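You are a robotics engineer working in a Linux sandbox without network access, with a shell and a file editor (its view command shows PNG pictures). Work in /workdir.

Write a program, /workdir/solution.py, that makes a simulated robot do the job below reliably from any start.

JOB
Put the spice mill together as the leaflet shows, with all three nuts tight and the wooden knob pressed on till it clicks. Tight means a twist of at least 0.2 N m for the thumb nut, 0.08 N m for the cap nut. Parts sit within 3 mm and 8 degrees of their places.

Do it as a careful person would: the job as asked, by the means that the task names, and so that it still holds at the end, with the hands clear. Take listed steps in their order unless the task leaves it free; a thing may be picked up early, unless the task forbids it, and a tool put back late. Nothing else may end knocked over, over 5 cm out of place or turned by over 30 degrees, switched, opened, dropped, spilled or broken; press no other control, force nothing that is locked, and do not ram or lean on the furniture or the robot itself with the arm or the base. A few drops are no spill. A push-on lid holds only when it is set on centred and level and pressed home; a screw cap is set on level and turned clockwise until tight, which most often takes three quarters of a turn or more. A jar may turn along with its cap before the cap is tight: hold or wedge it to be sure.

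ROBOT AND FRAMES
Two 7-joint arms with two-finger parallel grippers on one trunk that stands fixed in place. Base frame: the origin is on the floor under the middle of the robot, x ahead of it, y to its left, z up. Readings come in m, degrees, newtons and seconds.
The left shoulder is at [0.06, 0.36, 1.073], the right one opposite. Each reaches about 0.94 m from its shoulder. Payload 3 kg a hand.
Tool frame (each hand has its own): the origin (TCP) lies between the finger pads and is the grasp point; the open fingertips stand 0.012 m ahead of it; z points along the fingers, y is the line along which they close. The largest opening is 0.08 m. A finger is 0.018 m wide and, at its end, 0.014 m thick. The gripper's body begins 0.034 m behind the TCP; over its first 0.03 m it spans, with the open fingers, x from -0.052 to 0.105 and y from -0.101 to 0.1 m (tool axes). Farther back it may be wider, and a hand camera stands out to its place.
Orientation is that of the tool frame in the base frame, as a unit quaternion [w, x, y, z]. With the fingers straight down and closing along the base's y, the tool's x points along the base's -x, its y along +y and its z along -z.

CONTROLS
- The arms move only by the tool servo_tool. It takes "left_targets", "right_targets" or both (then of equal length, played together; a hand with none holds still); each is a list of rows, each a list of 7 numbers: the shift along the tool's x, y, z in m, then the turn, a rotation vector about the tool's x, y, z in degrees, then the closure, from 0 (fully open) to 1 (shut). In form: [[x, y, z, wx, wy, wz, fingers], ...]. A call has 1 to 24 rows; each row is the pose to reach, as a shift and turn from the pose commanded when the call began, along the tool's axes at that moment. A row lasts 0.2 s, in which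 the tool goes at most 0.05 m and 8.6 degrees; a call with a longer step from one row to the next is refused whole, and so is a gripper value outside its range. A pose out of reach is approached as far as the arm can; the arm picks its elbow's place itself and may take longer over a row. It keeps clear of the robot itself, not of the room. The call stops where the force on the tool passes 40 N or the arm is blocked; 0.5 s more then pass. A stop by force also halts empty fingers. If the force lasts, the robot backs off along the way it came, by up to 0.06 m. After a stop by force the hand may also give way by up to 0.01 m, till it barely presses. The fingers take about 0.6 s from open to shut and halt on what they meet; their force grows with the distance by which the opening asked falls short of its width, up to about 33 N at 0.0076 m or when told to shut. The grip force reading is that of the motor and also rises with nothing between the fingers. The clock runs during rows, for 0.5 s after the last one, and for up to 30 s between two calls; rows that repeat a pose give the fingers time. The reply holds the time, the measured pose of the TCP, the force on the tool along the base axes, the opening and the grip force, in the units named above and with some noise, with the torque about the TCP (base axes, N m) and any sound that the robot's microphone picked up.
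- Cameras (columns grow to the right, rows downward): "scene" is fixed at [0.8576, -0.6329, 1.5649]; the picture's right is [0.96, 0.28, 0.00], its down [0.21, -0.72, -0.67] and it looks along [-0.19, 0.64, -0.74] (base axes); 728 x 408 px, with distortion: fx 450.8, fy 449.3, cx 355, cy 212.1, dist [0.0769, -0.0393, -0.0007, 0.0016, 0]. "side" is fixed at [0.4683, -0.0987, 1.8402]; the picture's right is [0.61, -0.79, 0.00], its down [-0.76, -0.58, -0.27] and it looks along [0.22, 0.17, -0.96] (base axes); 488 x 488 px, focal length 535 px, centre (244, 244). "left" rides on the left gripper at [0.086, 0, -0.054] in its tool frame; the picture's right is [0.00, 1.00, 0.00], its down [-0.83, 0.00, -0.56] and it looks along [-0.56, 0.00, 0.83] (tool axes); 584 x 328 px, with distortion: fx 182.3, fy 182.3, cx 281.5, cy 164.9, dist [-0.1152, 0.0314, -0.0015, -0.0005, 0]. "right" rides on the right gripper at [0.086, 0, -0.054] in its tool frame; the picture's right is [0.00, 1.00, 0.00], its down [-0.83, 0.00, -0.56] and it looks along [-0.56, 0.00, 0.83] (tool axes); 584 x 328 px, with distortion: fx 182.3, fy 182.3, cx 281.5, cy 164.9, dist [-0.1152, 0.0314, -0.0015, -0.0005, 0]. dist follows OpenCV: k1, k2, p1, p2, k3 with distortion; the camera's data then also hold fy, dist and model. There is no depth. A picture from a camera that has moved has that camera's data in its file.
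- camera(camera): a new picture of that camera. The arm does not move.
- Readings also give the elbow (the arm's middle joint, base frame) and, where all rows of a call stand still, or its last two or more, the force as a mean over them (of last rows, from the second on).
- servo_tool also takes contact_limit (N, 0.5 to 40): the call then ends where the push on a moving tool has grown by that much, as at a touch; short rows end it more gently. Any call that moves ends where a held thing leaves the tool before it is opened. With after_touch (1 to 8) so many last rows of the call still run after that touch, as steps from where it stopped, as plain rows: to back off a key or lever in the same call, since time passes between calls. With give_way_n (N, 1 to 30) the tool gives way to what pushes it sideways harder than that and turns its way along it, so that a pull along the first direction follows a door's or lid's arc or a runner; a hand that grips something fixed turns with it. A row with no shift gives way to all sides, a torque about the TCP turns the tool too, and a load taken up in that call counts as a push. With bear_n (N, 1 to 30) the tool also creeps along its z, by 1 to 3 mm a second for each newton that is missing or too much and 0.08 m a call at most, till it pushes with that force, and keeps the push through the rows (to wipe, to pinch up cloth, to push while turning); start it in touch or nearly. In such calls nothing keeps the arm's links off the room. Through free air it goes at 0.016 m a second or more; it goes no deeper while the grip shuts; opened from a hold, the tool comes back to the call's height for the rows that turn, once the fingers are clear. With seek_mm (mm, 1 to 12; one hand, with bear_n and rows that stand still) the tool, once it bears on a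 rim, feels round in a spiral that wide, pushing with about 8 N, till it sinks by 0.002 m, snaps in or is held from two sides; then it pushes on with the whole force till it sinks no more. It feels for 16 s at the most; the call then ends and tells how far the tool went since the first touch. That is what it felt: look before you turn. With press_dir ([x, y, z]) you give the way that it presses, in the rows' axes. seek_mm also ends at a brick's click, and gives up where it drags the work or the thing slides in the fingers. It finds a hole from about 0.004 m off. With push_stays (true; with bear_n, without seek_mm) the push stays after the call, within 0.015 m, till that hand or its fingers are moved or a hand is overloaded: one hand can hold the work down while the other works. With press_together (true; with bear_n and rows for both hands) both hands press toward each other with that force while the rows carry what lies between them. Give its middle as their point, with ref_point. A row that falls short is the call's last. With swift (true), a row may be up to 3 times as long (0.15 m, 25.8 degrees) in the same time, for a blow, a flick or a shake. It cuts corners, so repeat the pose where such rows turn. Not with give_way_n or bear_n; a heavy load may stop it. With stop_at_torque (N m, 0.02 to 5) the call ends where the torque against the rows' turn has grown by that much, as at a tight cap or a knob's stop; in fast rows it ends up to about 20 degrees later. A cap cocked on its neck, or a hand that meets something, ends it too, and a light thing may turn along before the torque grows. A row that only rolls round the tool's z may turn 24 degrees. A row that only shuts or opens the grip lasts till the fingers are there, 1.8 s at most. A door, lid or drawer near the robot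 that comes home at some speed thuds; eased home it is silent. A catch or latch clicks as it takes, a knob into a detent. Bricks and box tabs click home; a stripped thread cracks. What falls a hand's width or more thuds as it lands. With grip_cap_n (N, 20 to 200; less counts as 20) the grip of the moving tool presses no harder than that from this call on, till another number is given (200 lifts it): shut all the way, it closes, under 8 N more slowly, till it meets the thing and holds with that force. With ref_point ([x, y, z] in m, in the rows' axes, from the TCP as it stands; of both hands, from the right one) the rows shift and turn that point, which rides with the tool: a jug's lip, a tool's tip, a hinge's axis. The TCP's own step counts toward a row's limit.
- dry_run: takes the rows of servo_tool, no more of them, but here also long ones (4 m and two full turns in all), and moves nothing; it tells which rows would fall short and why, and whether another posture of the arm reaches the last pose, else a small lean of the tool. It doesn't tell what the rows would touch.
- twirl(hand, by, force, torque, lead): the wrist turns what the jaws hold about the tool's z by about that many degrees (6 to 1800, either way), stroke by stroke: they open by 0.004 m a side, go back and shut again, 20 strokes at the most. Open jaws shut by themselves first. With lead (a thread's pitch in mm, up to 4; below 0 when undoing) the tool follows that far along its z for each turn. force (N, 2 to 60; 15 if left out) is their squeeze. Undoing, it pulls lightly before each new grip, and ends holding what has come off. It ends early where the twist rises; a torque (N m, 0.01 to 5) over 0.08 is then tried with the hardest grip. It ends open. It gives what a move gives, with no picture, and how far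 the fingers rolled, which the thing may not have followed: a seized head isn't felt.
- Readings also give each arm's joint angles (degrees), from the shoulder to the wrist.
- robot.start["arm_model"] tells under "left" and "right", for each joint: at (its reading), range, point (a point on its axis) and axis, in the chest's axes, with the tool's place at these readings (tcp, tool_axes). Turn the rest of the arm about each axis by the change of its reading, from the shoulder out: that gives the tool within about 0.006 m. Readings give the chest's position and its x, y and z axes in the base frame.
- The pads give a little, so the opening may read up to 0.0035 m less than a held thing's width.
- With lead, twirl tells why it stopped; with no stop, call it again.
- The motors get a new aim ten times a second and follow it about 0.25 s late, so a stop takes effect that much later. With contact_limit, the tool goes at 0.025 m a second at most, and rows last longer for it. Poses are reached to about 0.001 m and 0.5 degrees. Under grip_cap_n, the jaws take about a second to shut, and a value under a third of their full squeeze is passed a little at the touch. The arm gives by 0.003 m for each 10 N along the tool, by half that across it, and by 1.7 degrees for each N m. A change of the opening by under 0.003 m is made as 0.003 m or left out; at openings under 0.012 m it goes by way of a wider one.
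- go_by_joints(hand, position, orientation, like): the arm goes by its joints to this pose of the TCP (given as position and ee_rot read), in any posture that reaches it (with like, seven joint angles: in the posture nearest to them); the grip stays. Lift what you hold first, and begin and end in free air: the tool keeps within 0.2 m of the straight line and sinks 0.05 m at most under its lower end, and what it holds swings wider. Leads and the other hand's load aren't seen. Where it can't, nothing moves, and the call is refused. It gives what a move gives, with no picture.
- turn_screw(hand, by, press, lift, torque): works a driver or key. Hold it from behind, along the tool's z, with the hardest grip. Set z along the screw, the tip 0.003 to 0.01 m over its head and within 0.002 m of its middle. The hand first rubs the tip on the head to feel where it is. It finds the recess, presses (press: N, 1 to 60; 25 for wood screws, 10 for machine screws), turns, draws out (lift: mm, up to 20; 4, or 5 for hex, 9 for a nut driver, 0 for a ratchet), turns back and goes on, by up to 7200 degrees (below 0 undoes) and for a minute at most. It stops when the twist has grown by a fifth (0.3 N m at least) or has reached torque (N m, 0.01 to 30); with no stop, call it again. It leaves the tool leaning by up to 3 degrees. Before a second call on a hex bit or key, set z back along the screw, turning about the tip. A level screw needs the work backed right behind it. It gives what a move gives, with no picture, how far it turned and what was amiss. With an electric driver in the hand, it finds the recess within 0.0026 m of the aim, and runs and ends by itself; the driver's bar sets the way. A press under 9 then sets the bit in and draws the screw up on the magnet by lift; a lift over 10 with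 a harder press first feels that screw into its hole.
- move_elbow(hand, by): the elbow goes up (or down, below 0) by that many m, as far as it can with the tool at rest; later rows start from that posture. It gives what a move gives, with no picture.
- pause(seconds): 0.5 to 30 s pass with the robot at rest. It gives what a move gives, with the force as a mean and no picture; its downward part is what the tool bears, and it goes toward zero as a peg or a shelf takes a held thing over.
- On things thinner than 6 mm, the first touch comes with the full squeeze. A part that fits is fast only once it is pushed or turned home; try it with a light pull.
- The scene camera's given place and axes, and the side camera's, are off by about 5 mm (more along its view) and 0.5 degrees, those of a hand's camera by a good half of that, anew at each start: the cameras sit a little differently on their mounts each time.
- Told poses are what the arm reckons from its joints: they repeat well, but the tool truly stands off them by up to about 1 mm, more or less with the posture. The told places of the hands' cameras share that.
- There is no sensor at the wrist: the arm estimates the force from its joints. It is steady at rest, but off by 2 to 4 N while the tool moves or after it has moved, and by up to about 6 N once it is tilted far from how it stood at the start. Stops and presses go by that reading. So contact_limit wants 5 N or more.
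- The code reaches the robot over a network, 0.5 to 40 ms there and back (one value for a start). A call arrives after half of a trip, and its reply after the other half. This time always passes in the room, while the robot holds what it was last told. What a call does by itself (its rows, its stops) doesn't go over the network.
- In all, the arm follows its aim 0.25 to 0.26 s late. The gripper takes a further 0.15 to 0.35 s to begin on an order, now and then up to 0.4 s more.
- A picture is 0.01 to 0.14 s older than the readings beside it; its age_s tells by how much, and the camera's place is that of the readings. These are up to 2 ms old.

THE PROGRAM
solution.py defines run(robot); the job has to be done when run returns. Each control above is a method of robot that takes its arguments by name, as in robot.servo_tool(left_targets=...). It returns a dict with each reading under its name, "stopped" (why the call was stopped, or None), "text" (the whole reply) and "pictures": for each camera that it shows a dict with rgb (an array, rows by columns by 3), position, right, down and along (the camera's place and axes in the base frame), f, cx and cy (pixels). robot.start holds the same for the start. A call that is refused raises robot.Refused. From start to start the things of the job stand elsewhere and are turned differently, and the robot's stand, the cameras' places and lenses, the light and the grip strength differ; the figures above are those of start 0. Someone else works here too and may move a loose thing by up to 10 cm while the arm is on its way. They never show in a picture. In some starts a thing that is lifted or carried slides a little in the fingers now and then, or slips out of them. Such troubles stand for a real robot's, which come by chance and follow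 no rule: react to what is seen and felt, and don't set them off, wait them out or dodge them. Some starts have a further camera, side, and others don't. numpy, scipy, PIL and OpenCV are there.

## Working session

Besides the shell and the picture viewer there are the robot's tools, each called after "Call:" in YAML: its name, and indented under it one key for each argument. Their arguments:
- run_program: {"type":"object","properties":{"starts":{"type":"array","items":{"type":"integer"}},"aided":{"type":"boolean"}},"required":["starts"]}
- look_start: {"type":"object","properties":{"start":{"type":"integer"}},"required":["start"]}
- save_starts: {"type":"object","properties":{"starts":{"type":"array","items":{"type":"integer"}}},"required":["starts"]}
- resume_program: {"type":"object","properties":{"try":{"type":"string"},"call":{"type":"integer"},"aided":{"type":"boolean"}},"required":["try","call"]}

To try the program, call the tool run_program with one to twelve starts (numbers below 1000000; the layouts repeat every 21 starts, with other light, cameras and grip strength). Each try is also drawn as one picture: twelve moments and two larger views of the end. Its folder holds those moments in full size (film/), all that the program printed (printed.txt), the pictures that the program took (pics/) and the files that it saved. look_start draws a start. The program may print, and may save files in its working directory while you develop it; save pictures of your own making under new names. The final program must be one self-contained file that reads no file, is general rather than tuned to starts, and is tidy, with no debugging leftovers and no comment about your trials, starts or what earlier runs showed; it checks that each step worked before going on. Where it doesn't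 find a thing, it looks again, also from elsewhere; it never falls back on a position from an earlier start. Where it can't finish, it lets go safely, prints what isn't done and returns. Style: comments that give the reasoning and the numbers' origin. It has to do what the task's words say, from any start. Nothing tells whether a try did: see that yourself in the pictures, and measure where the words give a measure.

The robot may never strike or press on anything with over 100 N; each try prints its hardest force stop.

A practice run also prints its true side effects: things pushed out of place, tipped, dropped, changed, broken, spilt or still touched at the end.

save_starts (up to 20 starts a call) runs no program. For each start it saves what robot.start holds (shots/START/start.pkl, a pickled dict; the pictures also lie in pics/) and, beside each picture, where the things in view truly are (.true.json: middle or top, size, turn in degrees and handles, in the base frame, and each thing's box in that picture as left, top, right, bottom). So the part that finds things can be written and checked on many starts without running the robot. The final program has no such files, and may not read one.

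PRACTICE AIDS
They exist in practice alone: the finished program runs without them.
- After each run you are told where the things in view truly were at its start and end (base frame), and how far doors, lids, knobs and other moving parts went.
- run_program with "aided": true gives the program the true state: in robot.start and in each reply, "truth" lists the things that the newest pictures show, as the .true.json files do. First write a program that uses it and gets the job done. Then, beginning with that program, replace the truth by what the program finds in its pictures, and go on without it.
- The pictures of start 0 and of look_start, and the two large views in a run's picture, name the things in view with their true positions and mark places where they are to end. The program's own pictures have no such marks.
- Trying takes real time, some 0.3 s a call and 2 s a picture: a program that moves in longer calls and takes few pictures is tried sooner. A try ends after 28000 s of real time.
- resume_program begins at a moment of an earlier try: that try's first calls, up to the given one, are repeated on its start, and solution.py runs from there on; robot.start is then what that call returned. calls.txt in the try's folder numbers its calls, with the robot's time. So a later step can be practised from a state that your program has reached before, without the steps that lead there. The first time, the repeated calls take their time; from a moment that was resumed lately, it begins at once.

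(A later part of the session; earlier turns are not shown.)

Call:
run_program:
  starts: [352,355,359,360,363,366]
  aided: true

```text
start 352: the program ran to its end; ended at 782 s after 591 calls; force stops 0; side effects: none; picture: runs/054_start352/film.png
truly, at the start (base frame, m): mill case middle [0.79, 0.061, 0.82], turned -60.0 degrees; spice drawer middle [0.703, 0.255, 0.761], turned -120.0 degrees; mill shaft middle [0.849, 0.224, 0.813], turned -89.0 degrees; cone burr middle [0.759, 0.364, 0.752], turned -101.0 degrees; ring burr middle [0.682, 0.372, 0.75], turned -124.0 degrees; brass hopper middle [0.86, 0.39, 0.761], turned -82.0 degrees; iron bridge middle [0.848, -0.149, 0.745], turned -83.0 degrees; bronze bush middle [0.679, -0.092, 0.75], turned -62.0 degrees; spacer ring middle [0.714, -0.151, 0.746], turned -99.0 degrees; crank arm middle [0.602, -0.118, 0.753], turned -76.0 degrees; thumb nut middle [0.713, -0.269, 0.748], turned -113.0 degrees; thumb nut middle [0.781, -0.218, 0.748], turned -71.0 degrees; cap nut middle [0.896, -0.272, 0.751], turned -60.0 degrees; wooden knob middle [0.659, -0.159, 0.757], turned -102.0 degrees
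truly, at the end (base frame, m): mill case middle [0.752, 0.075, 0.82], turned -60.0 degrees; spice drawer middle [0.731, 0.063, 0.775], turned -60.0 degrees; mill shaft middle [0.752, 0.075, 0.866], turned -76.0 degrees; cone burr middle [0.752, 0.075, 0.836], turned -139.0 degrees; ring burr middle [0.682, 0.372, 0.75], turned -124.0 degrees; brass hopper middle [0.86, 0.39, 0.761], turned -82.0 degrees; iron bridge middle [0.848, -0.149, 0.745], turned -83.0 degrees; bronze bush middle [0.679, -0.092, 0.75], turned -62.0 degrees; spacer ring middle [0.714, -0.151, 0.746], turned -99.0 degrees; crank arm middle [0.602, -0.118, 0.753], turned -76.0 degrees; thumb nut middle [0.713, -0.269, 0.748], turned -113.0 degrees; thumb nut middle [0.781, -0.218, 0.748], turned -71.0 degrees; cap nut middle [0.896, -0.272, 0.751], turned -60.0 degrees; wooden knob middle [0.659, -0.159, 0.757], turned -102.0 degrees; star knob middle [0.67, 0.695, 0.751], turned -90.0 degrees
cone:23 cap nut:0 rawer in:ok1 wer home:ok1 he shaft:ok1 the cone:ok1

start 355: the program ran to its end; ended at 745 s after 549 calls; force stops 1, the hardest at 40 N; side effects: none; picture: runs/054_start355/film.png
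truly, at the start (base frame, m): mill case middle [0.793, 0.077, 0.82], turned -60.0 degrees; spice drawer middle [0.705, 0.232, 0.761], turned -89.0 degrees; mill shaft middle [0.83, 0.222, 0.813], turned -88.0 degrees; cone burr middle [0.793, 0.285, 0.752], turned -82.0 degrees; ring burr middle [0.691, 0.317, 0.75], turned -123.0 degrees; brass hopper middle [0.939, 0.329, 0.761], turned -64.0 degrees; iron bridge middle [0.83, -0.116, 0.745], turned -97.0 degrees; bronze bush middle [0.732, -0.053, 0.75], turned -96.0 degrees; spacer ring middle [0.762, -0.181, 0.746], turned -89.0 degrees; crank arm middle [0.643, -0.096, 0.753], turned -84.0 degrees; thumb nut middle [0.713, -0.108, 0.748], turned -84.0 degrees; thumb nut middle [0.765, -0.266, 0.748], turned -62.0 degrees; cap nut middle [0.78, -0.317, 0.751], turned -113.0 degrees; wooden knob middle [0.591, -0.236, 0.757], turned -66.0 degrees; shaft holder middle [0.83, 0.222, 0.753], turned -88.0 degrees
truly, at the end (base frame, m): mill case middle [0.76, 0.087, 0.82], turned -61.0 degrees; spice drawer middle [0.739, 0.076, 0.775], turned -61.0 degrees; mill shaft middle [0.76, 0.087, 0.866], turned -72.0 degrees; cone burr middle [0.76, 0.087, 0.836], turned -67.0 degrees; ring burr middle [0.691, 0.317, 0.75], turned -123.0 degrees; brass hopper middle [0.939, 0.329, 0.761], turned -64.0 degrees; iron bridge middle [0.83, -0.116, 0.745], turned -97.0 degrees; bronze bush middle [0.732, -0.053, 0.75], turned -96.0 degrees; spacer ring middle [0.762, -0.181, 0.746], turned -89.0 degrees; crank arm middle [0.643, -0.096, 0.753], turned -84.0 degrees; thumb nut middle [0.713, -0.108, 0.748], turned -84.0 degrees; thumb nut middle [0.776, -0.286, 0.748], turned -62.0 degrees; cap nut middle [0.755, -0.317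, 0.751], turned -113.0 degrees; wooden knob middle [0.591, -0.236, 0.757], turned -66.0 degrees; star knob middle [0.67, 0.695, 0.751], turned -90.0 degrees
cap nut:25 thumb nut:23 rawer in:ok1 wer home:ok0 he shaft:ok1 the cone:ok1

start 359: the program ran to its end; ended at 872 s after 599 calls; force stops 0; side effects: none; picture: runs/054_start359/film.png
truly, at the start (base frame, m): mill case middle [0.784, 0.086, 0.82], turned -116.0 degrees; spice drawer middle [0.65, 0.25, 0.761], turned -97.0 degrees; mill shaft middle [0.797, 0.249, 0.813], turned -100.0 degrees; cone burr middle [0.765, 0.325, 0.752], turned -93.0 degrees; ring burr middle [0.611, 0.336, 0.75], turned -82.0 degrees; brass hopper middle [0.85, 0.395, 0.761], turned -74.0 degrees; iron bridge middle [0.836, -0.162, 0.745], turned -103.0 degrees; bronze bush middle [0.816, -0.058, 0.75], turned -84.0 degrees; spacer ring middle [0.675, -0.166, 0.746], turned -114.0 degrees; crank arm middle [0.604, -0.069, 0.753], turned -61.0 degrees; thumb nut middle [0.711, -0.24, 0.748], turned -96.0 degrees; thumb nut middle [0.738, -0.306, 0.748], turned -114.0 degrees; cap nut middle [0.905, -0.232, 0.751], turned -96.0 degrees; wooden knob middle [0.616, -0.157, 0.757], turned -61.0 degrees; shaft holder middle [0.797, 0.249, 0.753], turned -100.0 degrees
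truly, at the end (base frame, m): mill case middle [0.784, 0.086, 0.82], turned -116.0 degrees; spice drawer middle [0.763, 0.096, 0.775], turned -116.0 degrees; mill shaft middle [0.784, 0.085, 0.866], turned -107.0 degrees; cone burr middle [0.784, 0.086, 0.836], turned -164.0 degrees; ring burr middle [0.611, 0.336, 0.75], turned -82.0 degrees; brass hopper middle [0.85, 0.395, 0.761], turned -74.0 degrees; iron bridge middle [0.836, -0.162, 0.745], turned -103.0 degrees; bronze bush middle [0.816, -0.058, 0.75], turned -84.0 degrees; spacer ring middle [0.675, -0.166, 0.746], turned -114.0 degrees; crank arm middle [0.604, -0.069, 0.753], turned -61.0 degrees; thumb nut middle [0.692, -0.224, 0.748], turned -96.0 degrees; thumb nut middle [0.738, -0.306, 0.748], turned -114.0 degrees; cap nut middle [0.905, -0.232, 0.751], turned -96.0 degrees; wooden knob middle [0.629, -0.167, 0.752], turned -112.0 degrees; shaft holder middle [0.795, 0.25, 0.753], turned -100.0 degrees; star knob middle [0.67, 0.695, 0.751], turned -90.0 degrees
knob:1 thumb nut:24 rawer in:ok1 wer home:ok0 he shaft:ok1 the cone:ok1

start 360: the program ran to its end; ended at 675 s after 502 calls; force stops 0; side effects: none; picture: runs/054_start360/film.png
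truly, at the start (base frame, m): mill case middle [0.743, 0.07, 0.82], turned -105.0 degrees; spice drawer middle [0.69, 0.24, 0.761], turned -88.0 degrees; mill shaft middle [0.858, 0.214, 0.813], turned -84.0 degrees; cone burr middle [0.739, 0.315, 0.752], turned -69.0 degrees; ring burr middle [0.621, 0.35, 0.75], turned -125.0 degrees; brass hopper middle [0.844, 0.392, 0.761], turned -109.0 degrees; iron bridge middle [0.881, -0.144, 0.745], turned -89.0 degrees; bronze bush middle [0.831, -0.064, 0.75], turned -103.0 degrees; spacer ring middle [0.782, -0.083, 0.746], turned -78.0 degrees; crank arm middle [0.684, -0.118, 0.753], turned -74.0 degrees; thumb nut middle [0.799, -0.246, 0.748], turned -104.0 degrees; thumb nut middle [0.741, -0.211, 0.748], turned -112.0 degrees; cap nut middle [0.783, -0.297, 0.751], turned -72.0 degrees; wooden knob middle [0.606, -0.109, 0.757], turned -52.0 degrees; shaft holder middle [0.858, 0.214, 0.753], turned -84.0 degrees
truly, at the end (base frame, m): mill case middle [0.743, 0.07, 0.82], turned -105.0 degrees; spice drawer middle [0.72, 0.076, 0.775], turned -105.0 degrees; mill shaft middle [0.743, 0.07, 0.866], turned -125.0 degrees; cone burr middle [0.743, 0.07, 0.836], turned -125.0 degrees; ring burr middle [0.621, 0.35, 0.75], turned -125.0 degrees; brass hopper middle [0.844, 0.392, 0.761], turned -109.0 degrees; iron bridge middle [0.881, -0.144, 0.745], turned -89.0 degrees; bronze bush middle [0.783, -0.148, 0.75], turned -105.0 degrees; spacer ring middle [0.782, -0.083, 0.746], turned -78.0 degrees; crank arm middle [0.684, -0.118, 0.753], turned -74.0 degrees; thumb nut middle [0.799, -0.246, 0.748], turned -104.0 degrees; thumb nut middle [0.741, -0.211, 0.748], turned -112.0 degrees; cap nut middle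 [0.783, -0.297, 0.751], turned -72.0 degrees; wooden knob middle [0.606, -0.109, 0.757], turned -52.0 degrees; star knob middle [0.67, 0.695, 0.751], turned -90.0 degrees
bush:98 cone:24 rawer in:ok1 wer home:ok0 he shaft:ok1 the cone:ok1

start 363: the program ran to its end; ended at 750 s after 542 calls; force stops 0; side effects: none; picture: runs/054_start363/film.png
truly, at the start (base frame, m): mill case middle [0.777, 0.089, 0.82], turned -90.0 degrees; spice drawer middle [0.662, 0.221, 0.761], turned -85.0 degrees; mill shaft middle [0.776, 0.228, 0.813], turned -83.0 degrees; cone burr middle [0.758, 0.311, 0.752], turned -67.0 degrees; ring burr middle [0.709, 0.404, 0.75], turned -92.0 degrees; brass hopper middle [0.9, 0.318, 0.761], turned -89.0 degrees; iron bridge middle [0.857, -0.1, 0.745], turned -103.0 degrees; bronze bush middle [0.786, -0.108, 0.75], turned -94.0 degrees; spacer ring middle [0.731, -0.034, 0.746], turned -121.0 degrees; crank arm middle [0.708, -0.131, 0.753], turned -101.0 degrees; thumb nut middle [0.792, -0.202, 0.748], turned -110.0 degrees; thumb nut middle [0.857, -0.308, 0.748], turned -66.0 degrees; cap nut middle [0.717, -0.232, 0.751], turned -94.0 degrees; wooden knob middle [0.779, -0.283, 0.757], turned -108.0 degrees; shaft holder middle [0.776, 0.228, 0.753], turned -83.0 degrees
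truly, at the end (base frame, m): mill case middle [0.777, 0.089, 0.82], turned -90.0 degrees; spice drawer middle [0.753, 0.088, 0.775], turned -90.0 degrees; mill shaft middle [0.777, 0.088, 0.866], turned -174.0 degrees; cone burr middle [0.777, 0.089, 0.836], turned -114.0 degrees; ring burr middle [0.707, 0.465, 0.75], turned -90.0 degrees; brass hopper middle [0.9, 0.318, 0.761], turned -89.0 degrees; iron bridge middle [0.857, -0.1, 0.745], turned -103.0 degrees; bronze bush middle [0.786, -0.108, 0.75], turned -94.0 degrees; spacer ring middle [0.731, -0.034, 0.746], turned -121.0 degrees; crank arm middle [0.708, -0.131, 0.753], turned -101.0 degrees; thumb nut middle [0.792, -0.202, 0.748], turned -110.0 degrees; thumb nut middle [0.857, -0.308, 0.748], turned -66.0 degrees; cap nut middle [0.705, -0.213, 0.751], turned -93.0 degrees; wooden knob middle [0.779, -0.283, 0.757], turned -108.0 degrees; shaft holder middle [0.776, 0.229, 0.753], turned -83.0 degrees; star knob middle [0.67, 0.695, 0.751], turned -90.0 degrees
cone:42 cap nut:23 rawer in:ok1 wer home:ok0 he shaft:ok1 the cone:ok1

start 366: the program ran to its end; ended at 1178 s after 938 calls; force stops 0; side effects: none; picture: runs/054_start366/film.png
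truly, at the start (base frame, m): mill case middle [0.755, 0.069, 0.82], turned -78.0 degrees; spice drawer middle [0.715, 0.216, 0.761], turned -81.0 degrees; mill shaft middle [0.827, 0.252, 0.813], turned -81.0 degrees; cone burr middle [0.758, 0.294, 0.752], turned -63.0 degrees; ring burr middle [0.599, 0.306, 0.75], turned -68.0 degrees; brass hopper middle [0.873, 0.372, 0.761], turned -53.0 degrees; iron bridge middle [0.826, -0.152, 0.745], turned -89.0 degrees; bronze bush middle [0.641, -0.026, 0.75], turned -105.0 degrees; spacer ring middle [0.756, -0.172, 0.746], turned -95.0 degrees; crank arm middle [0.676, -0.133, 0.753], turned -114.0 degrees; thumb nut middle [0.768, -0.232, 0.748], turned -91.0 degrees; thumb nut middle [0.803, -0.341, 0.748], turned -78.0 degrees; cap nut middle [0.878, -0.292, 0.751], turned -114.0 degrees; wooden knob middle [0.578, -0.151, 0.757], turned -100.0 degrees
truly, at the end (base frame, m): mill case middle [0.755, 0.069, 0.82], turned -78.0 degrees; spice drawer middle [0.732, 0.065, 0.775], turned -78.0 degrees; mill shaft middle [0.844, 0.253, 0.77], turned -88.0 degrees; cone burr middle [0.758, 0.294, 0.752], turned -63.0 degrees; ring burr middle [0.599, 0.306, 0.75], turned -68.0 degrees; brass hopper middle [0.873, 0.372, 0.761], turned -53.0 degrees; iron bridge middle [0.826, -0.152, 0.745], turned -89.0 degrees; bronze bush middle [0.641, -0.026, 0.75], turned -105.0 degrees; spacer ring middle [0.756, -0.172, 0.746], turned -95.0 degrees; crank arm middle [0.676, -0.133, 0.753], turned -114.0 degrees; thumb nut middle [0.768, -0.232, 0.748], turned -91.0 degrees; thumb nut middle [0.803, -0.341, 0.748], turned -78.0 degrees; cap nut middle [0.79, -0.308, 0.751], turned -114.0 degrees; wooden knob middle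 [0.578, -0.151, 0.757], turned -100.0 degrees; shaft holder middle [0.811, 0.248, 0.753], turned -80.0 degrees; star knob middle [0.67, 0.695, 0.751], turned -90.0 degrees
cap nut:69 cap nut:25 rawer in:ok1 wer home:ok0 he shaft:FAIL7
```

```bash
cd /workdir; for s in 352 355 359 360 363 366; do echo "=== $s"; grep -E "drag |touched|pressed|DROPPED|MISHAP|!!|put down|REFUSED|unwind" runs/054_start$s/log.txt | sed -e 's/ Mz=[-0-9.]* / /' | cut -c1-230; done
```

```text
=== 352
===== drag cone
  touched t=162 p=[768.3 365.6 778.1] F=[-0.5  1.3  1.7] w=0.0 g=25.1  the force on the tool changed by as much as was a  [ 0.11 -0.57  0.16]
  pressed t=162 p=[768.4 365.6 778.1] F=[-0.4  1.5  3.8] w=0.0 g=24.9   [ 0.21 -0.57  0.16]
  drag t=164 p=[793.3 366.  778.4] F=[-3.1  2.8  4.7] w=0.0 g=25.3   cone [25.  0.  0.] [25.11 -0.17  0.46]
===== drag cap nut
  touched t=224 p=[ 893.9 -269.4  775.5] F=[ 0.4 -2.3 -2.6] w=0.0 g=24.8  the force on the tool changed by as much as was a  [ 0.34 -0.28 -0.12]
  pressed t=224 p=[ 894.2 -269.3  775.5] F=[ 0.5 -2.5  0.3] w=0.0 g=24.9   [ 0.64 -0.18 -0.12]
  drag t=229 p=[ 824.2 -269.9  774. ] F=[-0.7 -2.3 -3.4] w=0.0 g=24.7   cap nut [-70.   0.   0.] [-69.36  -0.78  -1.62]
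  unwind t=234 p=[ 727.8 -283.8  802.9] F=[ 0.2 -1.5  0.1] w=80.0 g=0.1   [-0.7, 44.9, 1.6, 93.8, -140.6, -4.4, -44.4]
DROPPED at 80
MISHAP Mishap('forced') ['t=281 p=[633.5   6.3 794.4] F=[ 0.6  1.  -1.3] w=0.0 g=24.8  ']
  unwind t=389 p=[595.5 -29.1 859.1] F=[0.3 1.6 0.3] w=75.0 g=0.1   [44.5, 33.7, -6.7, 124.1, 8.3, -15.5, -178.8]
MISHAP Mishap('the case is not where it was') ['t=452 p=[640.7  10.2 790.3] F=[-0.1  1.8 -0.3] w=35.5 g=0.1  ']
  unwind t=513 p=[662.9  20.6 790.4] F=[ 1.3  2.4 -1.4] w=25.3 g=0.1   [83.8, 68.3, -53.6, 103.7, 9.9, 18.3, -101.2]
MISHAP Mishap('forced') ['t=538 p=[752.1  72.7 927.7] F=[-0.1  1.6 -0.3] w=8.9 g=31.4  ']
  unwind t=626 p=[632.8  36.9 918.3] F=[0.1 2.8 1.4] w=41.0 g=0.1   [80.9, 36.1, -52.6, 119.1, -41.3, 14.0, -83.1]
MISHAP Mishap('forced') ['t=652 p=[745.4  71.6 960.1] F=[-0.7  2.2 -0.2] w=24.3 g=32.1  ']
  put down t=654 p=[745.5  71.7 960.4] F=[-0.7  2.2 -0.2] w=24.3 g=32.1   cone [765. 340. 740.] yaw 17.5 lean 0.0 0.82
  unwind t=724 p=[731.7 285.7 818.8] F=[0.9 3.7 0.8] w=42.0 g=0.0   [17.4, 41.5, -13.5, 118.7, -11.4, -17.8, -159.2]
=== 355
  !! left <genexpr><play<<genexpr><move<draw_case<attempt t=106 p=[726.   93.5 770.1] F=[-0.7  1.9  1.1] w=35.5 g=37.9  the force on the tool passed its limit at 40 N (t  [39.5, 52.4, -15.5, 93.2, -75.7, 32.2, -51.6]
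===== drag cap nut
  touched t=179 p=[ 787.6 -318.1  775.3] F=[0.  0.1 1.4] w=0.0 g=29.8  the force on the tool changed by as much as was a  [ 0.17 -0.16  0.37]
  pressed t=180 p=[ 787.7 -318.   775.3] F=[ 0.3 -0.1  2.9] w=0.0 g=30.2   [ 0.27 -0.06  0.37]
  drag t=181 p=[ 763.1 -318.1  775.3] F=[1.  1.7 4.2] w=0.0 g=29.2   cap nut [-25.   0.   0.] [-24.33  -0.16   0.37]
===== drag thumb nut
  unwind t=224 p=[ 728.5 -371.6  803.8] F=[ 1.9 -0.5 -1.9] w=0.0 g=29.8   [12.0, 46.5, -24.5, 112.3, -50.9, -25.2, -127.3]
  touched t=237 p=[ 772.3 -269.2  769.3] F=[0.6 1.1 0.6] w=0.0 g=29.5  the force on the tool changed by as much as was a  [0.38 0.1  0.36]
  pressed t=237 p=[ 772.  -269.2  769.2] F=[1.  1.1 4. ] w=0.0 g=29.2   [0.08 0.1  0.26]
  drag t=239 p=[ 784.4 -290.3  769.1] F=[0.2 1.7 5.7] w=0.0 g=29.8   thumb nut [ 12.5  -21.65   0.  ] [ 12.48 -21.     0.16]
DROPPED at 80
MISHAP Mishap('forced') ['t=287 p=[639.5  20.2 794.6] F=[0.2 2.4 0.8] w=58.8 g=37.8  ']
  put down t=288 p=[639.5  20.2 794.6] F=[0.2 2.5 0.8] w=58.8 g=37.8   drawer [606.9   9.6 740. ] yaw -89.1 lean 0.0 1.9530587
  unwind t=396 p=[562.8 -34.  859.4] F=[0.2 1.8 0.5] w=74.8 g=0.1   [46.8, 31.4, -5.4, 128.5, 13.7, -17.7, -183.1]
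MISHAP Mishap('forced') ['t=464 p=[759.5  87.1 927.7] F=[-0.2  2.6  0.3] w=8.9 g=37.3  ']
  unwind t=557 p=[640.1  46.7 917.3] F=[-0.2  1.9  2.4] w=42.0 g=0.0   [72.8, 32.4, -45.2, 117.4, -51.8, 17.8, -75.9]
MISHAP Mishap('forced') ['t=597 p=[754.5  83.8 959.1] F=[-0.3  2.7  2.5] w=22.9 g=38.2  ']
  put down t=598 p=[754.5  83.8 959.5] F=[-0.3  2.8  2.6] w=22.9 g=38.1   cone [795. 325. 740.] yaw 45.5 lean 0.0 4.38
  unwind t=682 p=[760.5 266.7 818.6] F=[0.9 1.4 0.5] w=42.0 g=0.1   [17.3, 44.7, -15.2, 110.4, -26.7, -13.8, -144.8]
=== 359
===== drag knob
  touched t=135 p=[ 619.4 -161.4  788.4] F=[-0.8  0.6  0.7] w=0.0 g=24.5  the force on the tool changed by as much as was a  [ 0.11 -0.48  0.48]
  pressed t=136 p=[ 619.5 -161.5  788.2] F=[-0.8  0.3  2.8] w=0.0 g=24.6   [ 0.21 -0.58  0.28]
  drag t=138 p=[ 638.3 -177.3  787.7] F=[0.3 0.6 2.2] w=0.0 g=25.1   knob [ 19.15 -16.07   0.  ] [ 19.01 -16.38  -0.22]
  unwind t=155 p=[ 541.  -203.3  803.9] F=[-2.5 -1.4  0.7] w=79.9 g=0.1   [-13.5, 26.8, 26.4, 131.1, -160.6, 13.7, -32.0]
  unwind t=166 p=[ 587.9 -134.4  804.3] F=[-2.2 -1.   0.9] w=79.9 g=0.0   [1.1, 32.5, 17.4, 119.1, -145.0, 10.5, -41.7]
===== drag thumb nut
  unwind t=209 p=[ 621.6 -233.6  804.1] F=[-2.5 -0.9  0.7] w=0.0 g=24.8   [126.7, -55.8, -123.3, 124.7, -132.2, 25.7, -93.8]
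  touched t=222 p=[ 712.8 -240.7  770.5] F=[-1.  -0.9  1.1] w=0.0 g=25.0  the force on the tool changed by as much as was a  [ 0.34 -0.19  0.49]
  pressed t=223 p=[ 712.8 -240.8  770.5] F=[-1.8 -1.8  7.1] w=0.0 g=24.6   [ 0.34 -0.29  0.49]
  drag t=224 p=[ 692.9 -224.2  770.1] F=[-0.5 -0.3  4.5] w=0.0 g=24.8   thumb nut [-19.15  16.07   0.  ] [-19.56  16.31   0.09]
  unwind t=230 p=[ 594.6 -243.3  803.8] F=[-2.7 -0.7  0.3] w=79.6 g=0.1   [-5.3, 29.4, 14.3, 122.1, -163.4, 9.1, -25.1]
  unwind t=248 p=[ 670.9 -278.2  804.2] F=[-3.2 -1.2 -0.4] w=75.5 g=0.0   [18.7, 39.9, -18.4, 127.4, -30.6, -28.0, -151.3]
DROPPED at 80
MISHAP Mishap('forced') ['t=278 p=[661.6 144.1 794.3] F=[-2.6 -1.9  0.3] w=0.0 g=24.9  ']
  unwind t=387 p=[ 531.8 -200.4  819.5] F=[-1.8 -1.1  0.5] w=79.9 g=0.0   [-15.0, 23.7, 28.5, 133.2, -160.1, 12.9, -32.0]
  unwind t=400 p=[ 585.4 -123.4  819.6] F=[-3.7 -0.8  0.7] w=79.9 g=0.0   [4.2, 30.3, 15.3, 119.4, -142.8, 9.0, -42.3]
  unwind t=414 p=[ 619.2 -229.9  818.4] F=[-2.3 -1.4  0.2] w=68.0 g=0.1   [126.6, -53.3, -122.7, 125.5, -129.8, 23.8, -94.8]
  unwind t=489 p=[ 612.   430.5 1089.8] F=[ 0.4 -0.6 -0.2] w=25.8 g=0.0   [77.6, 15.2, -90.1, 114.6, 16.7, 66.1, -129.7]
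MISHAP Mishap('forced') ['t=518 p=[785.2  85.5 928.5] F=[-0.6 -0.6 -1.1] w=9.2 g=31.8  ']
  unwind t=579 p=[ 532.4 -202.3  819.6] F=[-2.8 -1.6  0.7] w=79.9 g=0.0   [-10.1, 22.9, 24.2, 132.6, -164.1, 11.9, -26.0]
  unwind t=590 p=[ 584.7 -124.2  819.1] F=[-2.6 -0.7  1.1] w=79.9 g=0.1   [4.7, 30.3, 14.8, 119.3, -143.7, 8.7, -41.1]
  unwind t=600 p=[ 620.9 -231.9  819.2] F=[-2.2 -1.4  0.5] w=79.9 g=0.0   [126.7, -52.9, -122.9, 125.3, -129.6, 23.6, -94.8]
  unwind t=653 p=[759.3 323.7 807.9] F=[-0.6 -0.6 -1.1] w=41.1 g=0.1   [17.0, 46.2, -21.4, 96.6, -105.6, 0.8, -50.2]
  unwind t=662 p=[758.7 323.9 809.6] F=[-0.6 -1.4 -0.2] w=41.1 g=0.0   [25.5, 49.5, -29.0, 111.9, -25.2, -21.1, -133.7]
  unwind t=672 p=[759.3 326.1 809.7] F=[-1.  -0.6 -0. ] w=41.1 g=0.0   [-14.9, 47.3, 15.3, 113.0, -13.7, -19.1, -189.3]
  unwind t=680 p=[757.7 326.5 809.4] F=[-0.5 -1.   0.7] w=41.1 g=0.0   [-16.5, 47.5, 16.0, 113.0, -17.5, -18.6, -187.6]
MISHAP Mishap('forced') ['t=702 p=[778.3  86.9 959.5] F=[-0.3 -1.5  0.3] w=24.8 g=32.0  ']
  put down t=704 p=[778.2  87.2 960.2] F=[-0.8 -0.8 -0.3] w=24.8 g=31.7   cone [735. 340. 740.] yaw -40.6 lean 0.0 5.54
  unwind t=763 p=[ 532.1 -201.1  819.6] F=[-2.3 -0.9  0.9] w=79.9 g=0.2   [-12.5, 23.2, 26.4, 133.0, -162.9, 12.6, -28.1]
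  unwind t=774 p=[ 584.  -124.2  819.2] F=[-2.9 -1.6  0.6] w=79.9 g=0.1   [4.4, 30.2, 15.0, 119.6, -142.3, 8.7, -42.8]
  unwind t=784 p=[ 620.9 -231.   819.4] F=[-2.2 -1.2  1. ] w=79.9 g=0.1   [126.6, -53.2, -122.7, 125.4, -129.9, 23.9, -94.7]
  unwind t=814 p=[703.5 285.6 819.2] F=[-0.7 -0.5 -0.6] w=41.8 g=0.0   [27.6, 41.4, -27.4, 122.5, -30.6, -21.9, -136.6]
=== 360
===== drag bush
  touched t=134 p=[841.1 -63.9 773.6] F=[-0.4 -0.4 -0.3] w=0.0 g=13.7  the force on the tool changed by as much as was a  [-0.11 -0.4  -0.34]
  pressed t=135 p=[841.5 -64.  773.5] F=[-0.8 -0.3  3.3] w=0.0 g=13.6   [ 0.29 -0.5  -0.44]
  drag t=141 p=[ 791.6 -150.9  773.5] F=[0.3 2.1 2.6] w=0.0 g=13.7   bush [-50.  -86.6   0. ] [-49.61 -87.4   -0.44]
===== drag cone
  touched t=200 p=[749.8 311.3 778. ] F=[0.1 0.1 1.7] w=0.0 g=17.4  the force on the tool changed by as much as was a  [0.31 0.15 0.06]
  pressed t=201 p=[749.9 311.4 778. ] F=[-0.1  0.1  3.8] w=0.0 g=16.9   [0.41 0.25 0.06]
  drag t=203 p=[761.5 333.3 778. ] F=[-1.3 -1.3  6.5] w=0.0 g=16.7   cone [12.5  21.65  0.  ] [12.01 22.15  0.06]
DROPPED at 74
MISHAP Mishap('forced') ['t=251 p=[599.4 109.2 807.3] F=[ 0.4  2.  -0.1] w=0.0 g=15.4  ']
  unwind t=401 p=[ 610.5  430.1 1088.8] F=[ 1.5 -0.1  0.4] w=25.2 g=0.0   [77.3, 22.8, -92.6, 114.4, 24.9, 68.5, -135.5]
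MISHAP Mishap('forced') ['t=430 p=[742.7  70.4 927.9] F=[-1.1  2.3  1.5] w=9.0 g=21.8  ']
MISHAP Mishap('forced') ['t=551 p=[736.5  71.6 959.5] F=[0.1 1.5 0.3] w=23.8 g=22.0  ']
  put down t=552 p=[736.4  71.6 959.5] F=[0.  1.4 0.2] w=23.8 g=22.2   cone [750. 340. 740.] yaw -5.2 lean 0.0 0.62
  unwind t=624 p=[718.3 286.  819.4] F=[1.2 0.7 1.1] w=42.0 g=0.1   [15.1, 39.6, -9.1, 121.9, -2.2, -18.9, -169.3]
=== 363
===== drag cone
  touched t=142 p=[767.4 307.9 778.3] F=[0.9 0.2 0.1] w=0.0 g=14.2  the force on the tool changed by as much as was a  [ 0.08 -0.57  0.36]
  pressed t=142 p=[767.4 307.8 778.3] F=[-0.3  0.2  3.6] w=0.0 g=13.9   [ 0.08 -0.67  0.36]
  drag t=145 p=[759.3 351.8 778.3] F=[-1.5 -0.8  5.4] w=0.0 g=13.9   cone [-7.81 44.32  0.  ] [-8.02 43.33  0.36]
===== drag cap nut
  touched t=207 p=[ 719.1 -230.4  776.6] F=[ 0.2  1.7 -0.9] w=0.0 g=16.4  the force on the tool changed by as much as was a  [-0.34  0.71  0.6 ]
  pressed t=208 p=[ 719.2 -230.4  776.5] F=[0.4 1.4 1.6] w=0.0 g=16.6   [-0.24  0.71  0.5 ]
  drag t=210 p=[ 706.5 -209.4  776.4] F=[ 1.4 -0.9  2.1] w=0.0 g=16.2   cap nut [-12.5   21.65   0.  ] [-12.94  21.71   0.4 ]
  unwind t=216 p=[ 607.8 -233.   803. ] F=[ 1.8  2.5 -0.3] w=80.2 g=0.0   [-9.7, 32.0, 18.4, 119.7, -155.5, 9.0, -35.6]
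  unwind t=232 p=[ 684.9 -268.3  804.3] F=[ 0.5  3.8 -1. ] w=74.9 g=0.1   [19.3, 41.3, -19.0, 123.9, -34.0, -26.8, -147.6]
DROPPED at 74
MISHAP Mishap('forced') ['t=261 p=[647.1  87.  794.6] F=[ 0.5  2.4 -1.8] w=59.7 g=22.1  ']
  put down t=262 p=[647.1  87.  794.6] F=[ 0.2  2.8 -1.4] w=59.7 g=22.1   drawer [607.  232.8 740. ] yaw -84.6 lean 0.0 0.45
  unwind t=334 p=[508.4 260.5 859.5] F=[0.2 2.6 0.2] w=79.8 g=0.0   [-74.2, 38.4, 72.5, 147.8, -134.5, 26.0, -78.9]
  unwind t=344 p=[612.4 307.6 859.1] F=[-0.1  3.   0.4] w=79.8 g=0.0   [154.8, -27.3, -147.8, 144.6, 13.3, -26.5, -207.4]
  unwind t=352 p=[582.3 173.8 859.2] F=[-0.3  2.8  0. ] w=79.8 g=0.2   [-2.2, 22.2, 16.2, 125.7, -136.1, 7.2, -47.1]
MISHAP Mishap('forced') ['t=465 p=[777.1  88.7 927.7] F=[-0.5  2.9 -1.4] w=9.1 g=22.0  ']
  unwind t=561 p=[658.7  46.2 918.1] F=[-1.   3.1 -1.7] w=41.0 g=0.0   [81.8, 42.1, -55.4, 116.9, -23.1, 12.4, -97.1]
  unwind t=599 p=[746.4 349.7 809.7] F=[ 0.4  2.7 -1.8] w=41.0 g=0.0   [11.6, 43.1, -16.6, 100.4, -107.0, 4.4, -51.2]
MISHAP Mishap('forced') ['t=623 p=[769.8  86.8 960.6] F=[-0.5  1.7 -1.3] w=24.7 g=21.9  ']
  put down t=624 p=[769.8  87.1 960.5] F=[-0.5  1.7 -1.3] w=24.7 g=21.9   cone [750. 355. 740.] yaw 112.6 lean 0.0 0.56
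  unwind t=695 p=[718.5 299.9 818.8] F=[ 0.   2.6 -1.5] w=41.8 g=0.1   [17.1, 40.2, -14.3, 121.8, -11.6, -19.5, -158.8]
=== 366
===== drag cap nut
  touched t=127 p=[ 879.5 -288.   775.8] F=[ 1.3 -0.1  1.8] w=0.0 g=22.4  the force on the tool changed by as much as was a  [ 0.7   0.22 -0.2 ]
  pressed t=128 p=[ 879.7 -288.   775.8] F=[ 1.6 -0.2  2.2] w=0.0 g=22.4   [ 0.9   0.22 -0.2 ]
  drag t=132 p=[ 809.3 -287.8  775.9] F=[ 2.5 -0.4  6.6] w=0.0 g=21.9   cap nut [-70.   0.   0.] [-69.5    0.42  -0.1 ]
  unwind t=138 p=[ 709.1 -299.2  803.8] F=[-1.2 -2.9  0.7] w=80.0 g=0.1   [-8.7, 42.1, 8.6, 100.4, -138.5, -0.4, -51.6]
===== drag cap nut
  unwind t=184 p=[ 780.5 -343.5  804.5] F=[-0.6 -3.  -0.8] w=0.0 g=19.3   [-2.4, 47.7, -1.3, 106.0, -27.9, -12.9, -158.7]
  touched t=196 p=[ 815.6 -290.4  774.6] F=[ 1.6 -0.7 -0.3] w=0.0 g=19.3  the force on the tool changed by as much as was a  [ 0.22 -0.19 -0.33]
  pressed t=196 p=[ 815.8 -290.4  774.6] F=[ 0.7 -1.1  3.6] w=0.0 g=19.3   [ 0.42 -0.19 -0.33]
  drag t=198 p=[ 796.7 -306.7  774.8] F=[1. 1. 5.] w=0.0 g=20.0   cap nut [-19.15 -16.07   0.  ] [-18.68 -16.49  -0.13]
  unwind t=211 p=[ 761.2 -360.1  804.5] F=[-1.9 -2.9  0.5] w=75.0 g=0.0   [-0.1, 46.1, -7.0, 109.2, -36.2, -16.0, -148.6]
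DROPPED at 80
MISHAP Mishap('forced') ['t=242 p=[622.4  41.5 794.9] F=[ 1.4 -2.4  0.7] w=59.3 g=27.6  ']
  put down t=243 p=[622.4  41.5 794.9] F=[ 1.4 -2.4  0.8] w=59.3 g=28.6   drawer [622.1 201.5 740. ] yaw -81.3 lean 0.0 0.36
  unwind t=320 p=[524.2 237.1 858.9] F=[ 0.1 -0.2 -0.8] w=80.0 g=0.1   [-65.9, 36.7, 68.5, 143.9, -134.3, 24.1, -76.8]
  unwind t=332 p=[630.  281.4 858.9] F=[-0.6  0.5  0. ] w=80.0 g=0.1   [118.9, -47.8, -119.8, 127.2, -122.2, 20.3, -100.2]
  unwind t=340 p=[593.2 146.5 860.2] F=[-0.7 -0.3  0. ] w=80.0 g=0.0   [6.6, 24.2, 9.6, 121.3, -135.5, 4.7, -46.5]
  unwind t=411 p=[648.4  47.  784.4] F=[ 1.  -2.4 -0.8] w=35.7 g=0.1   [34.5, 48.0, -2.5, 94.4, -111.7, 14.1, -51.7]
MISHAP Mishap('forced') ['t=453 p=[756.6  70.  927.1] F=[-0.7 -1.1 -0.6] w=9.2 g=27.5  ']
MISHAP Mishap('not found: shaft') ['t=698 p=[636.   34.1 917.5] F=[ 0.6 -0.8 -0.9] w=80.0 g=0.0  ']
  unwind t=703 p=[635.8  33.4 962.4] F=[ 0.7 -1.4  0.1] w=80.0 g=0.0   [100.1, 52.3, -69.1, 120.3, 26.9, 14.7, -136.2]
MISHAP Mishap('not found: shaft') ['t=779 p=[630.3  64.3 918.3] F=[-0.1 -0.4  0.1] w=80.0 g=0.0  ']
  unwind t=784 p=[630.4  64.9 963.7] F=[0.1 0.3 0.1] w=80.0 g=0.1   [90.7, 35.2, -60.7, 130.1, 11.6, -3.4, -144.3]
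MISHAP Mishap('the shaft was not found') ['t=889 p=[635.7  33.1 917.8] F=[-0.8 -0.8  0.2] w=80.0 g=0.1  ']
MISHAP Mishap('the shaft was not found') ['t=938 p=[630.9  65.9 918.4] F=[-0.2 -0.8 -0.7] w=80.0 g=0.0  ']
  unwind t=942 p=[631.1  65.4 962.9] F=[-0.8 -1.6  0.3] w=80.0 g=0.1   [90.7, 35.6, -60.4, 129.9, 14.2, -3.3, -146.9]
MISHAP Mishap('the shaft was not found') ['t=1018 p=[636.5  34.  916.6] F=[ 0.2 -0.6 -1.1] w=80.0 g=0.0  ']
  unwind t=1022 p=[635.6  33.2 962.2] F=[ 0.8 -1.8 -1.8] w=80.0 g=0.0   [96.9, 45.8, -66.8, 121.2, 5.6, 13.3, -120.6]
MISHAP Mishap('the shaft was not found') ['t=1117 p=[630.5  64.5 917. ] F=[ 0.8 -2.  -0.4] w=80.0 g=0.1  ']
  unwind t=1121 p=[630.7  64.5 962.5] F=[ 0.  -1.  -0.7] w=80.0 g=0.1   [88.4, 33.3, -63.0, 129.7, -17.6, -3.4, -120.2]
MISHAP Mishap('the shaft was not found') ['t=1168 p=[638.6  32.4 919.3] F=[ 0.1 -0.4 -1.3] w=80.0 g=0.1  ']
  unwind t=1172 p=[638.4  33.3 964. ] F=[ 1.2 -1.  -0.7] w=80.0 g=0.1   [95.0, 43.3, -65.6, 120.5, -1.7, 14.1, -115.4]
```

```bash
cd /workdir && sed -n '/^plan shaft/,$p' runs/054_start366/log.txt | grep -v "^  found [^s]\|found sp\|found sec" | cut -c1-260 | head -60; echo; grep -B8 "MISHAP Mishap('the case is not" runs/054_start352/log.txt | cut -c1-200
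```

```text
plan shaft at [827.3 252.5 747. ] yaw 9.6 lean 0.0: left cost 0.7 tilt 35->35 wind 30->12 goal [756.4  70.2 800.5] yaw -8.2 lean 0.0 t=425
  #87 confirm holder moved [-1.2 -0.8] 0.0 lean 0 q 0.95
  #88 confirm holder moved [0.6 0.2] 0.2 lean 0 q 0.90
  #89 confirm holder moved [-0.3 -0. ] -0.2 lean 0 q 0.82
  grasped t=442 p=[826.3 251.9 846.1] F=[-0.2 -0.9  0.2] Mz=0.04 w=9.2 g=28.0   9.4
  #91 sight shaft moved [ 0.8 -1.4  0. ] 0.0 q 0.71 | slid [ 0.9 -1.4  0.3] q 0.71 w=9.2
  shaft yaw 28.12 0.65
  case [-1.66 -0.44  0.  ] -0.02 0.88
MISHAP Mishap('forced') ['t=453 p=[756.6  70.  927.1] F=[-0.7 -1.1 -0.6] Mz=0.11 w=9.2 g=27.5  ']
    truth shaft [758.  69. 828.] tilt 0 | in case [ 0.6  2.9 88. ] -20
setback: forced
  #95 confirm holder moved [-0.4  0.5] -0.2 lean 0 q 0.89
  insert t=466 p=[826.2 253.8 865.1] F=[ 0.1 -0.4 -0.8] Mz=0.04 w=9.2 g=27.9  the force on the tool changed by as much as was a  shaft 19.01 [0. 0. 0.] 0
  gauge t=472 p=[843.5 255.7 865. ] F=[-0.5 -0.4  0.5] Mz=-0.01 w=9.2 g=27.6  the force on the tool changed by as much as was a  -0.1
  insert t=479 p=[825.6 252.4 865.1] F=[-0.3 -0.8  0.4] Mz=0.03 w=9.2 g=27.9  the force on the tool changed by as much as was a  shaft 19.1 [0. 0. 0.] 0
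  insert t=484 p=[826.2 252.5 865.2] F=[-1.4 -0.7  0.3] Mz=-0.05 w=9.0 g=27.8  the force on the tool changed by as much as was a  shaft 19.2 [0.78 0.45 0.  ] 0
  insert t=489 p=[825.9 253.5 864.8] F=[-1.3  0.   0.3] Mz=-0.12 w=9.0 g=27.8  the force on the tool changed by as much as was a  shaft 18.8 [0.  0.9 0. ] 0
  insert t=494 p=[825.1 253.3 864.9] F=[-0.6 -1.2 -0.4] Mz=-0.02 w=9.0 g=27.5  the force on the tool changed by as much as was a  shaft 18.9 [-0.78  0.45  0.  ] 0
  insert t=499 p=[824.6 251.9 865. ] F=[-1.1 -1.3  0.5] Mz=-0.04 w=9.0 g=27.9  the force on the tool changed by as much as was a  shaft 19.0 [-0.78 -0.45  0.  ] 0
  insert t=504 p=[825.5 252.9 864.6] F=[-0.2 -0.4  0.8] Mz=0.01 w=9.0 g=28.1  the force on the tool changed by as much as was a  shaft 18.6 [-0.  -0.9  0. ] 0
  insert t=509 p=[826.1 252.5 864.7] F=[-0.8  1.   1.1] Mz=-0.17 w=9.0 g=28.0  the force on the tool changed by as much as was a  shaft 18.7 [ 0.78 -0.45  0.  ] 0
  insert t=514 p=[827.2 254.  864.8] F=[-0.1  0.2  0.3] Mz=-0.12 w=9.0 g=27.8  the force on the tool changed by as much as was a  shaft 18.8 [1.56 0.9  0.  ] 0
  insert t=519 p=[826.  254.  864.6] F=[-0.7 -0.2  0.9] Mz=-0.03 w=9.0 g=27.9  the force on the tool changed by as much as was a  shaft 18.6 [0.9  1.56 0.  ] 0
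  insert t=524 p=[825.6 254.8 864.7] F=[-0.2  0.8  0.5] Mz=0.00 w=9.0 g=28.4  the force on the tool changed by as much as was a  shaft 18.7 [0.  1.8 0. ] 0
  insert t=528 p=[825.  254.5 864.7] F=[-1.1 -1.5  0.4] Mz=0.06 w=9.0 g=28.3  the force on the tool changed by as much as was a  shaft 18.7 [-0.9   1.56  0.  ] 0
  insert t=533 p=[824.  253.8 864.7] F=[-0.5  0.1 -1.1] Mz=0.08 w=9.0 g=27.8  the force on the tool changed by as much as was a  shaft 18.7 [-1.56  0.9   0.  ] 0
  insert t=538 p=[824.2 252.3 864.6] F=[ 0.8 -1.   0.9] Mz=0.05 w=9.0 g=27.6  the force on the tool changed by as much as was a  shaft 18.6 [-1.8  0.   0. ] 0
  insert t=543 p=[824.  251.6 864.8] F=[-1.1  0.4  0.7] Mz=0.05 w=9.0 g=28.4  the force on the tool changed by as much as was a  shaft 18.8 [-1.56 -0.9   0.  ] 0
  insert t=548 p=[824.5 251.3 864.5] F=[-0.1  0.1 -0.3] Mz=-0.04 w=9.0 g=27.5  the force on the tool changed by as much as was a  shaft 18.5 [-0.9  -1.56  0.  ] 0
  insert t=553 p=[825.1 251.2 864.5] F=[ 0.1 -0.2  0.9] Mz=0.01 w=9.0 g=27.8  the force on the tool changed by as much as was a  shaft 18.5 [-0.  -1.8  0. ] 0
  insert t=558 p=[826.8 251.  864.4] F=[-1.   0.  -0.4] Mz=0.03 w=9.0 g=27.9  the force on the tool changed by as much as was a  shaft 18.4 [ 0.9  -1.56  0.  ] 0
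  insert t=563 p=[827.2 252.6 864.2] F=[-0.3  0.7  0.3] Mz=0.00 w=9.0 g=27.6  the force on the tool changed by as much as was a  shaft 18.2 [ 1.56 -0.9   0.  ] 0
  insert t=567 p=[827.9 252.6 864.2] F=[ 0.  -0.4  0.2] Mz=0.01 w=9.0 g=28.1  the force on the tool changed by as much as was a  shaft 18.2 [ 1.8 -0.   0. ] 0
  insert t=572 p=[828.6 254.3 863.9] F=[ 0.3 -0.3 -0.4] Mz=0.00 w=9.0 g=27.4  the force on the tool changed by as much as was a  shaft 17.9 [2.34 1.35 0.  ] 0
  insert t=577 p=[827.6 254.8 863.7] F=[ 1.4 -0.5  0.6] Mz=0.15 w=9.0 g=28.2  the force on the tool changed by as much as was a  shaft 17.7 [1.74 2.07 0.  ] 0
  insert t=582 p=[826.8 256.  863.5] F=[0.7 0.8 0.6] Mz=-0.08 w=9.0 g=28.2  the force on the tool changed by as much as was a  shaft 17.5 [0.92 2.54 0.  ] 0
  insert t=587 p=[826.3 255.7 863.2] F=[ 1.3 -0.2  0.6] Mz=-0.13 w=9.0 g=28.4  the force on the tool changed by as much as was a  shaft 17.2 [0.  2.7 0. ] 0
  insert t=591 p=[824.6 255.2 863. ] F=[-0.9  0.3  1. ] Mz=-0.04 w=8.7 g=28.1  the force on the tool changed by as much as was a  shaft 17.0 [-0.92  2.54  0.  ] 0
  insert t=596 p=[824.  254.6 862.7] F=[ 0.7 -0.7  0.1] Mz=0.04 w=8.7 g=28.2  the force on the tool changed by as much as was a  shaft 16.7 [-1.74  2.07  0.  ] 0
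  insert t=600 p=[823.7 254.3 862.2] F=[-1.8  0.9  0.3] Mz=-0.09 w=9.0 g=28.5  the force on the tool changed by as much as was a  shaft 16.2 [-2.34  1.35  0.  ] 0
  insert t=605 p=[823.3 253.4 861.5] F=[-1.1 -0.5  0.3] Mz=0.03 w=9.0 g=28.1  the force on the tool changed by as much as was a  shaft 15.5 [-2.66  0.47  0.  ] 0
  insert t=611 p=[824.1 254.1 861.3] F=[-1.  -0.8  0.8] Mz=0.08 w=8.7 g=28.2  the force on the tool changed by as much as was a  shaft 15.3 [-1.88  0.92  0.  ] 0
  insert t=614 p=[823.1 253.7 860.7] F=[-0.6 -0.4 -0.9] Mz=0.01 w=8.7 g=27.9  the force on the tool changed by as much as was a  shaft 14.7 [-2.66  1.37  0.  ] 0
  insert t=620 p=[822.6 254.1 860.2] F=[0.5 0.4 0.2] Mz=-0.03 w=9.0 g=27.6  the force on the tool changed by as much as was a  shaft 14.2 [-3.44  0.92  0.  ] 0
  insert t=627 p=[822.3 253.1 856.3] F=[ 0.4 -0.3 -0.4] Mz=0.10 w=9.0 g=27.5  the force on the tool changed by as much as was a  shaft 10.3 [-3.44  0.02  0.  ] 0
#129 survey t=665 cpu=179 {'shaft': (844, 253, 743, 105)}
  found shaft -0.01 [827.1 249.5 757.3] yaw 9.4 lean 0.4[err 17.2 0d tilt 105]
  found shaft 0.10 [808.2 251.8 747. ] yaw 10.3 lean 0.0[err 35.8 0d tilt 105]
  #146 examined shaft 0.15 [702.6 -15.4 797.8] yaw -78.6 lean 115.2[err [-1.531e+02 -2.105e+02 -1.000e-01] tilt 105]
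  found shaft 0.02 None
  case [ 0.12 -0.58  0.  ] -0.1 0.89
  #149 inspect shaft high 0.3 lean 0 q 0.27
MISHAP Mishap('not found: shaft') ['t=698 p=[636.   34.1 917.5] F=[ 0.6 -0.8 -0.9] Mz=0.03 w=80.0 g=0.0  ']
setback: not found: shaft
  unwind t=703 p=[635.8  33.4 962.4] F=[ 0.7 -1.4  0.1] Mz=0.02 w=80.0 g=0.0   [100.1, 52.3, -69.1, 120.3, 26.9, 14.7, -136.2]
  unwound t=709 p=[ 609.6  429.9 1089.8] F=[ 0.8 -0.8 -0.6] Mz=-0.09 w=80.0 g=0.1   [3.8, 0.3, -11.1, 115.3, 0.0, 64.4, -117.0]
#153 survey t=739 cpu=203 {'shaft': (844, 253, 743, 105)}
  found shaft 0.16 [810.2 250.6 747. ] yaw 10.3 lean 0.0[err 33.9 0d tilt 105]
  #168 examined shaft 0.17 [670.3 142.2 781.5] yaw -79.0 lean 103.1[err [-161.4 -173.1   -3.2] tilt 105]
  found shaft 0.04 None

  grasped t=428 p=[602.3 173.4 769.5] F=[1.6 2.  0.8] Mz=0.08 w=59.7 g=32.1   59
  #76 sight drawer moved [ 0.7 -0.4  0. ] 0.5 q 0.74 | slid [ 0.7 -0.4  0.1] q 0.73 w=59.7
  case [ 0.68 -0.28  0.  ] -0.31 0.7
  slide t=441 p=[640.1  10.  784.4] F=[-2.8  0.3  2.1] Mz=-0.04 w=59.7 g=32.0   drawer True 0 0
  slid t=445 p=[690.1  39.7 783.5] F=[-1.7  0.4  2.9] Mz=0.12 w=59.7 g=32.1   drawer [ -0.19 -13.76  -0.03]
DONE slide the drawer in t=448
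    truth drawer [695.8  43.  754. ] tilt 0 | in case [ -0.4 -64.7  14. ] 0
  case [-0.83  0.18  0.  ] -0.17 0.51
MISHAP Mishap('the case is not where it was') ['t=452 p=[640.7  10.2 790.3] F=[-0.1  1.8 -0.3] Mz=0.14 w=35.5 g=0.1  ']
```

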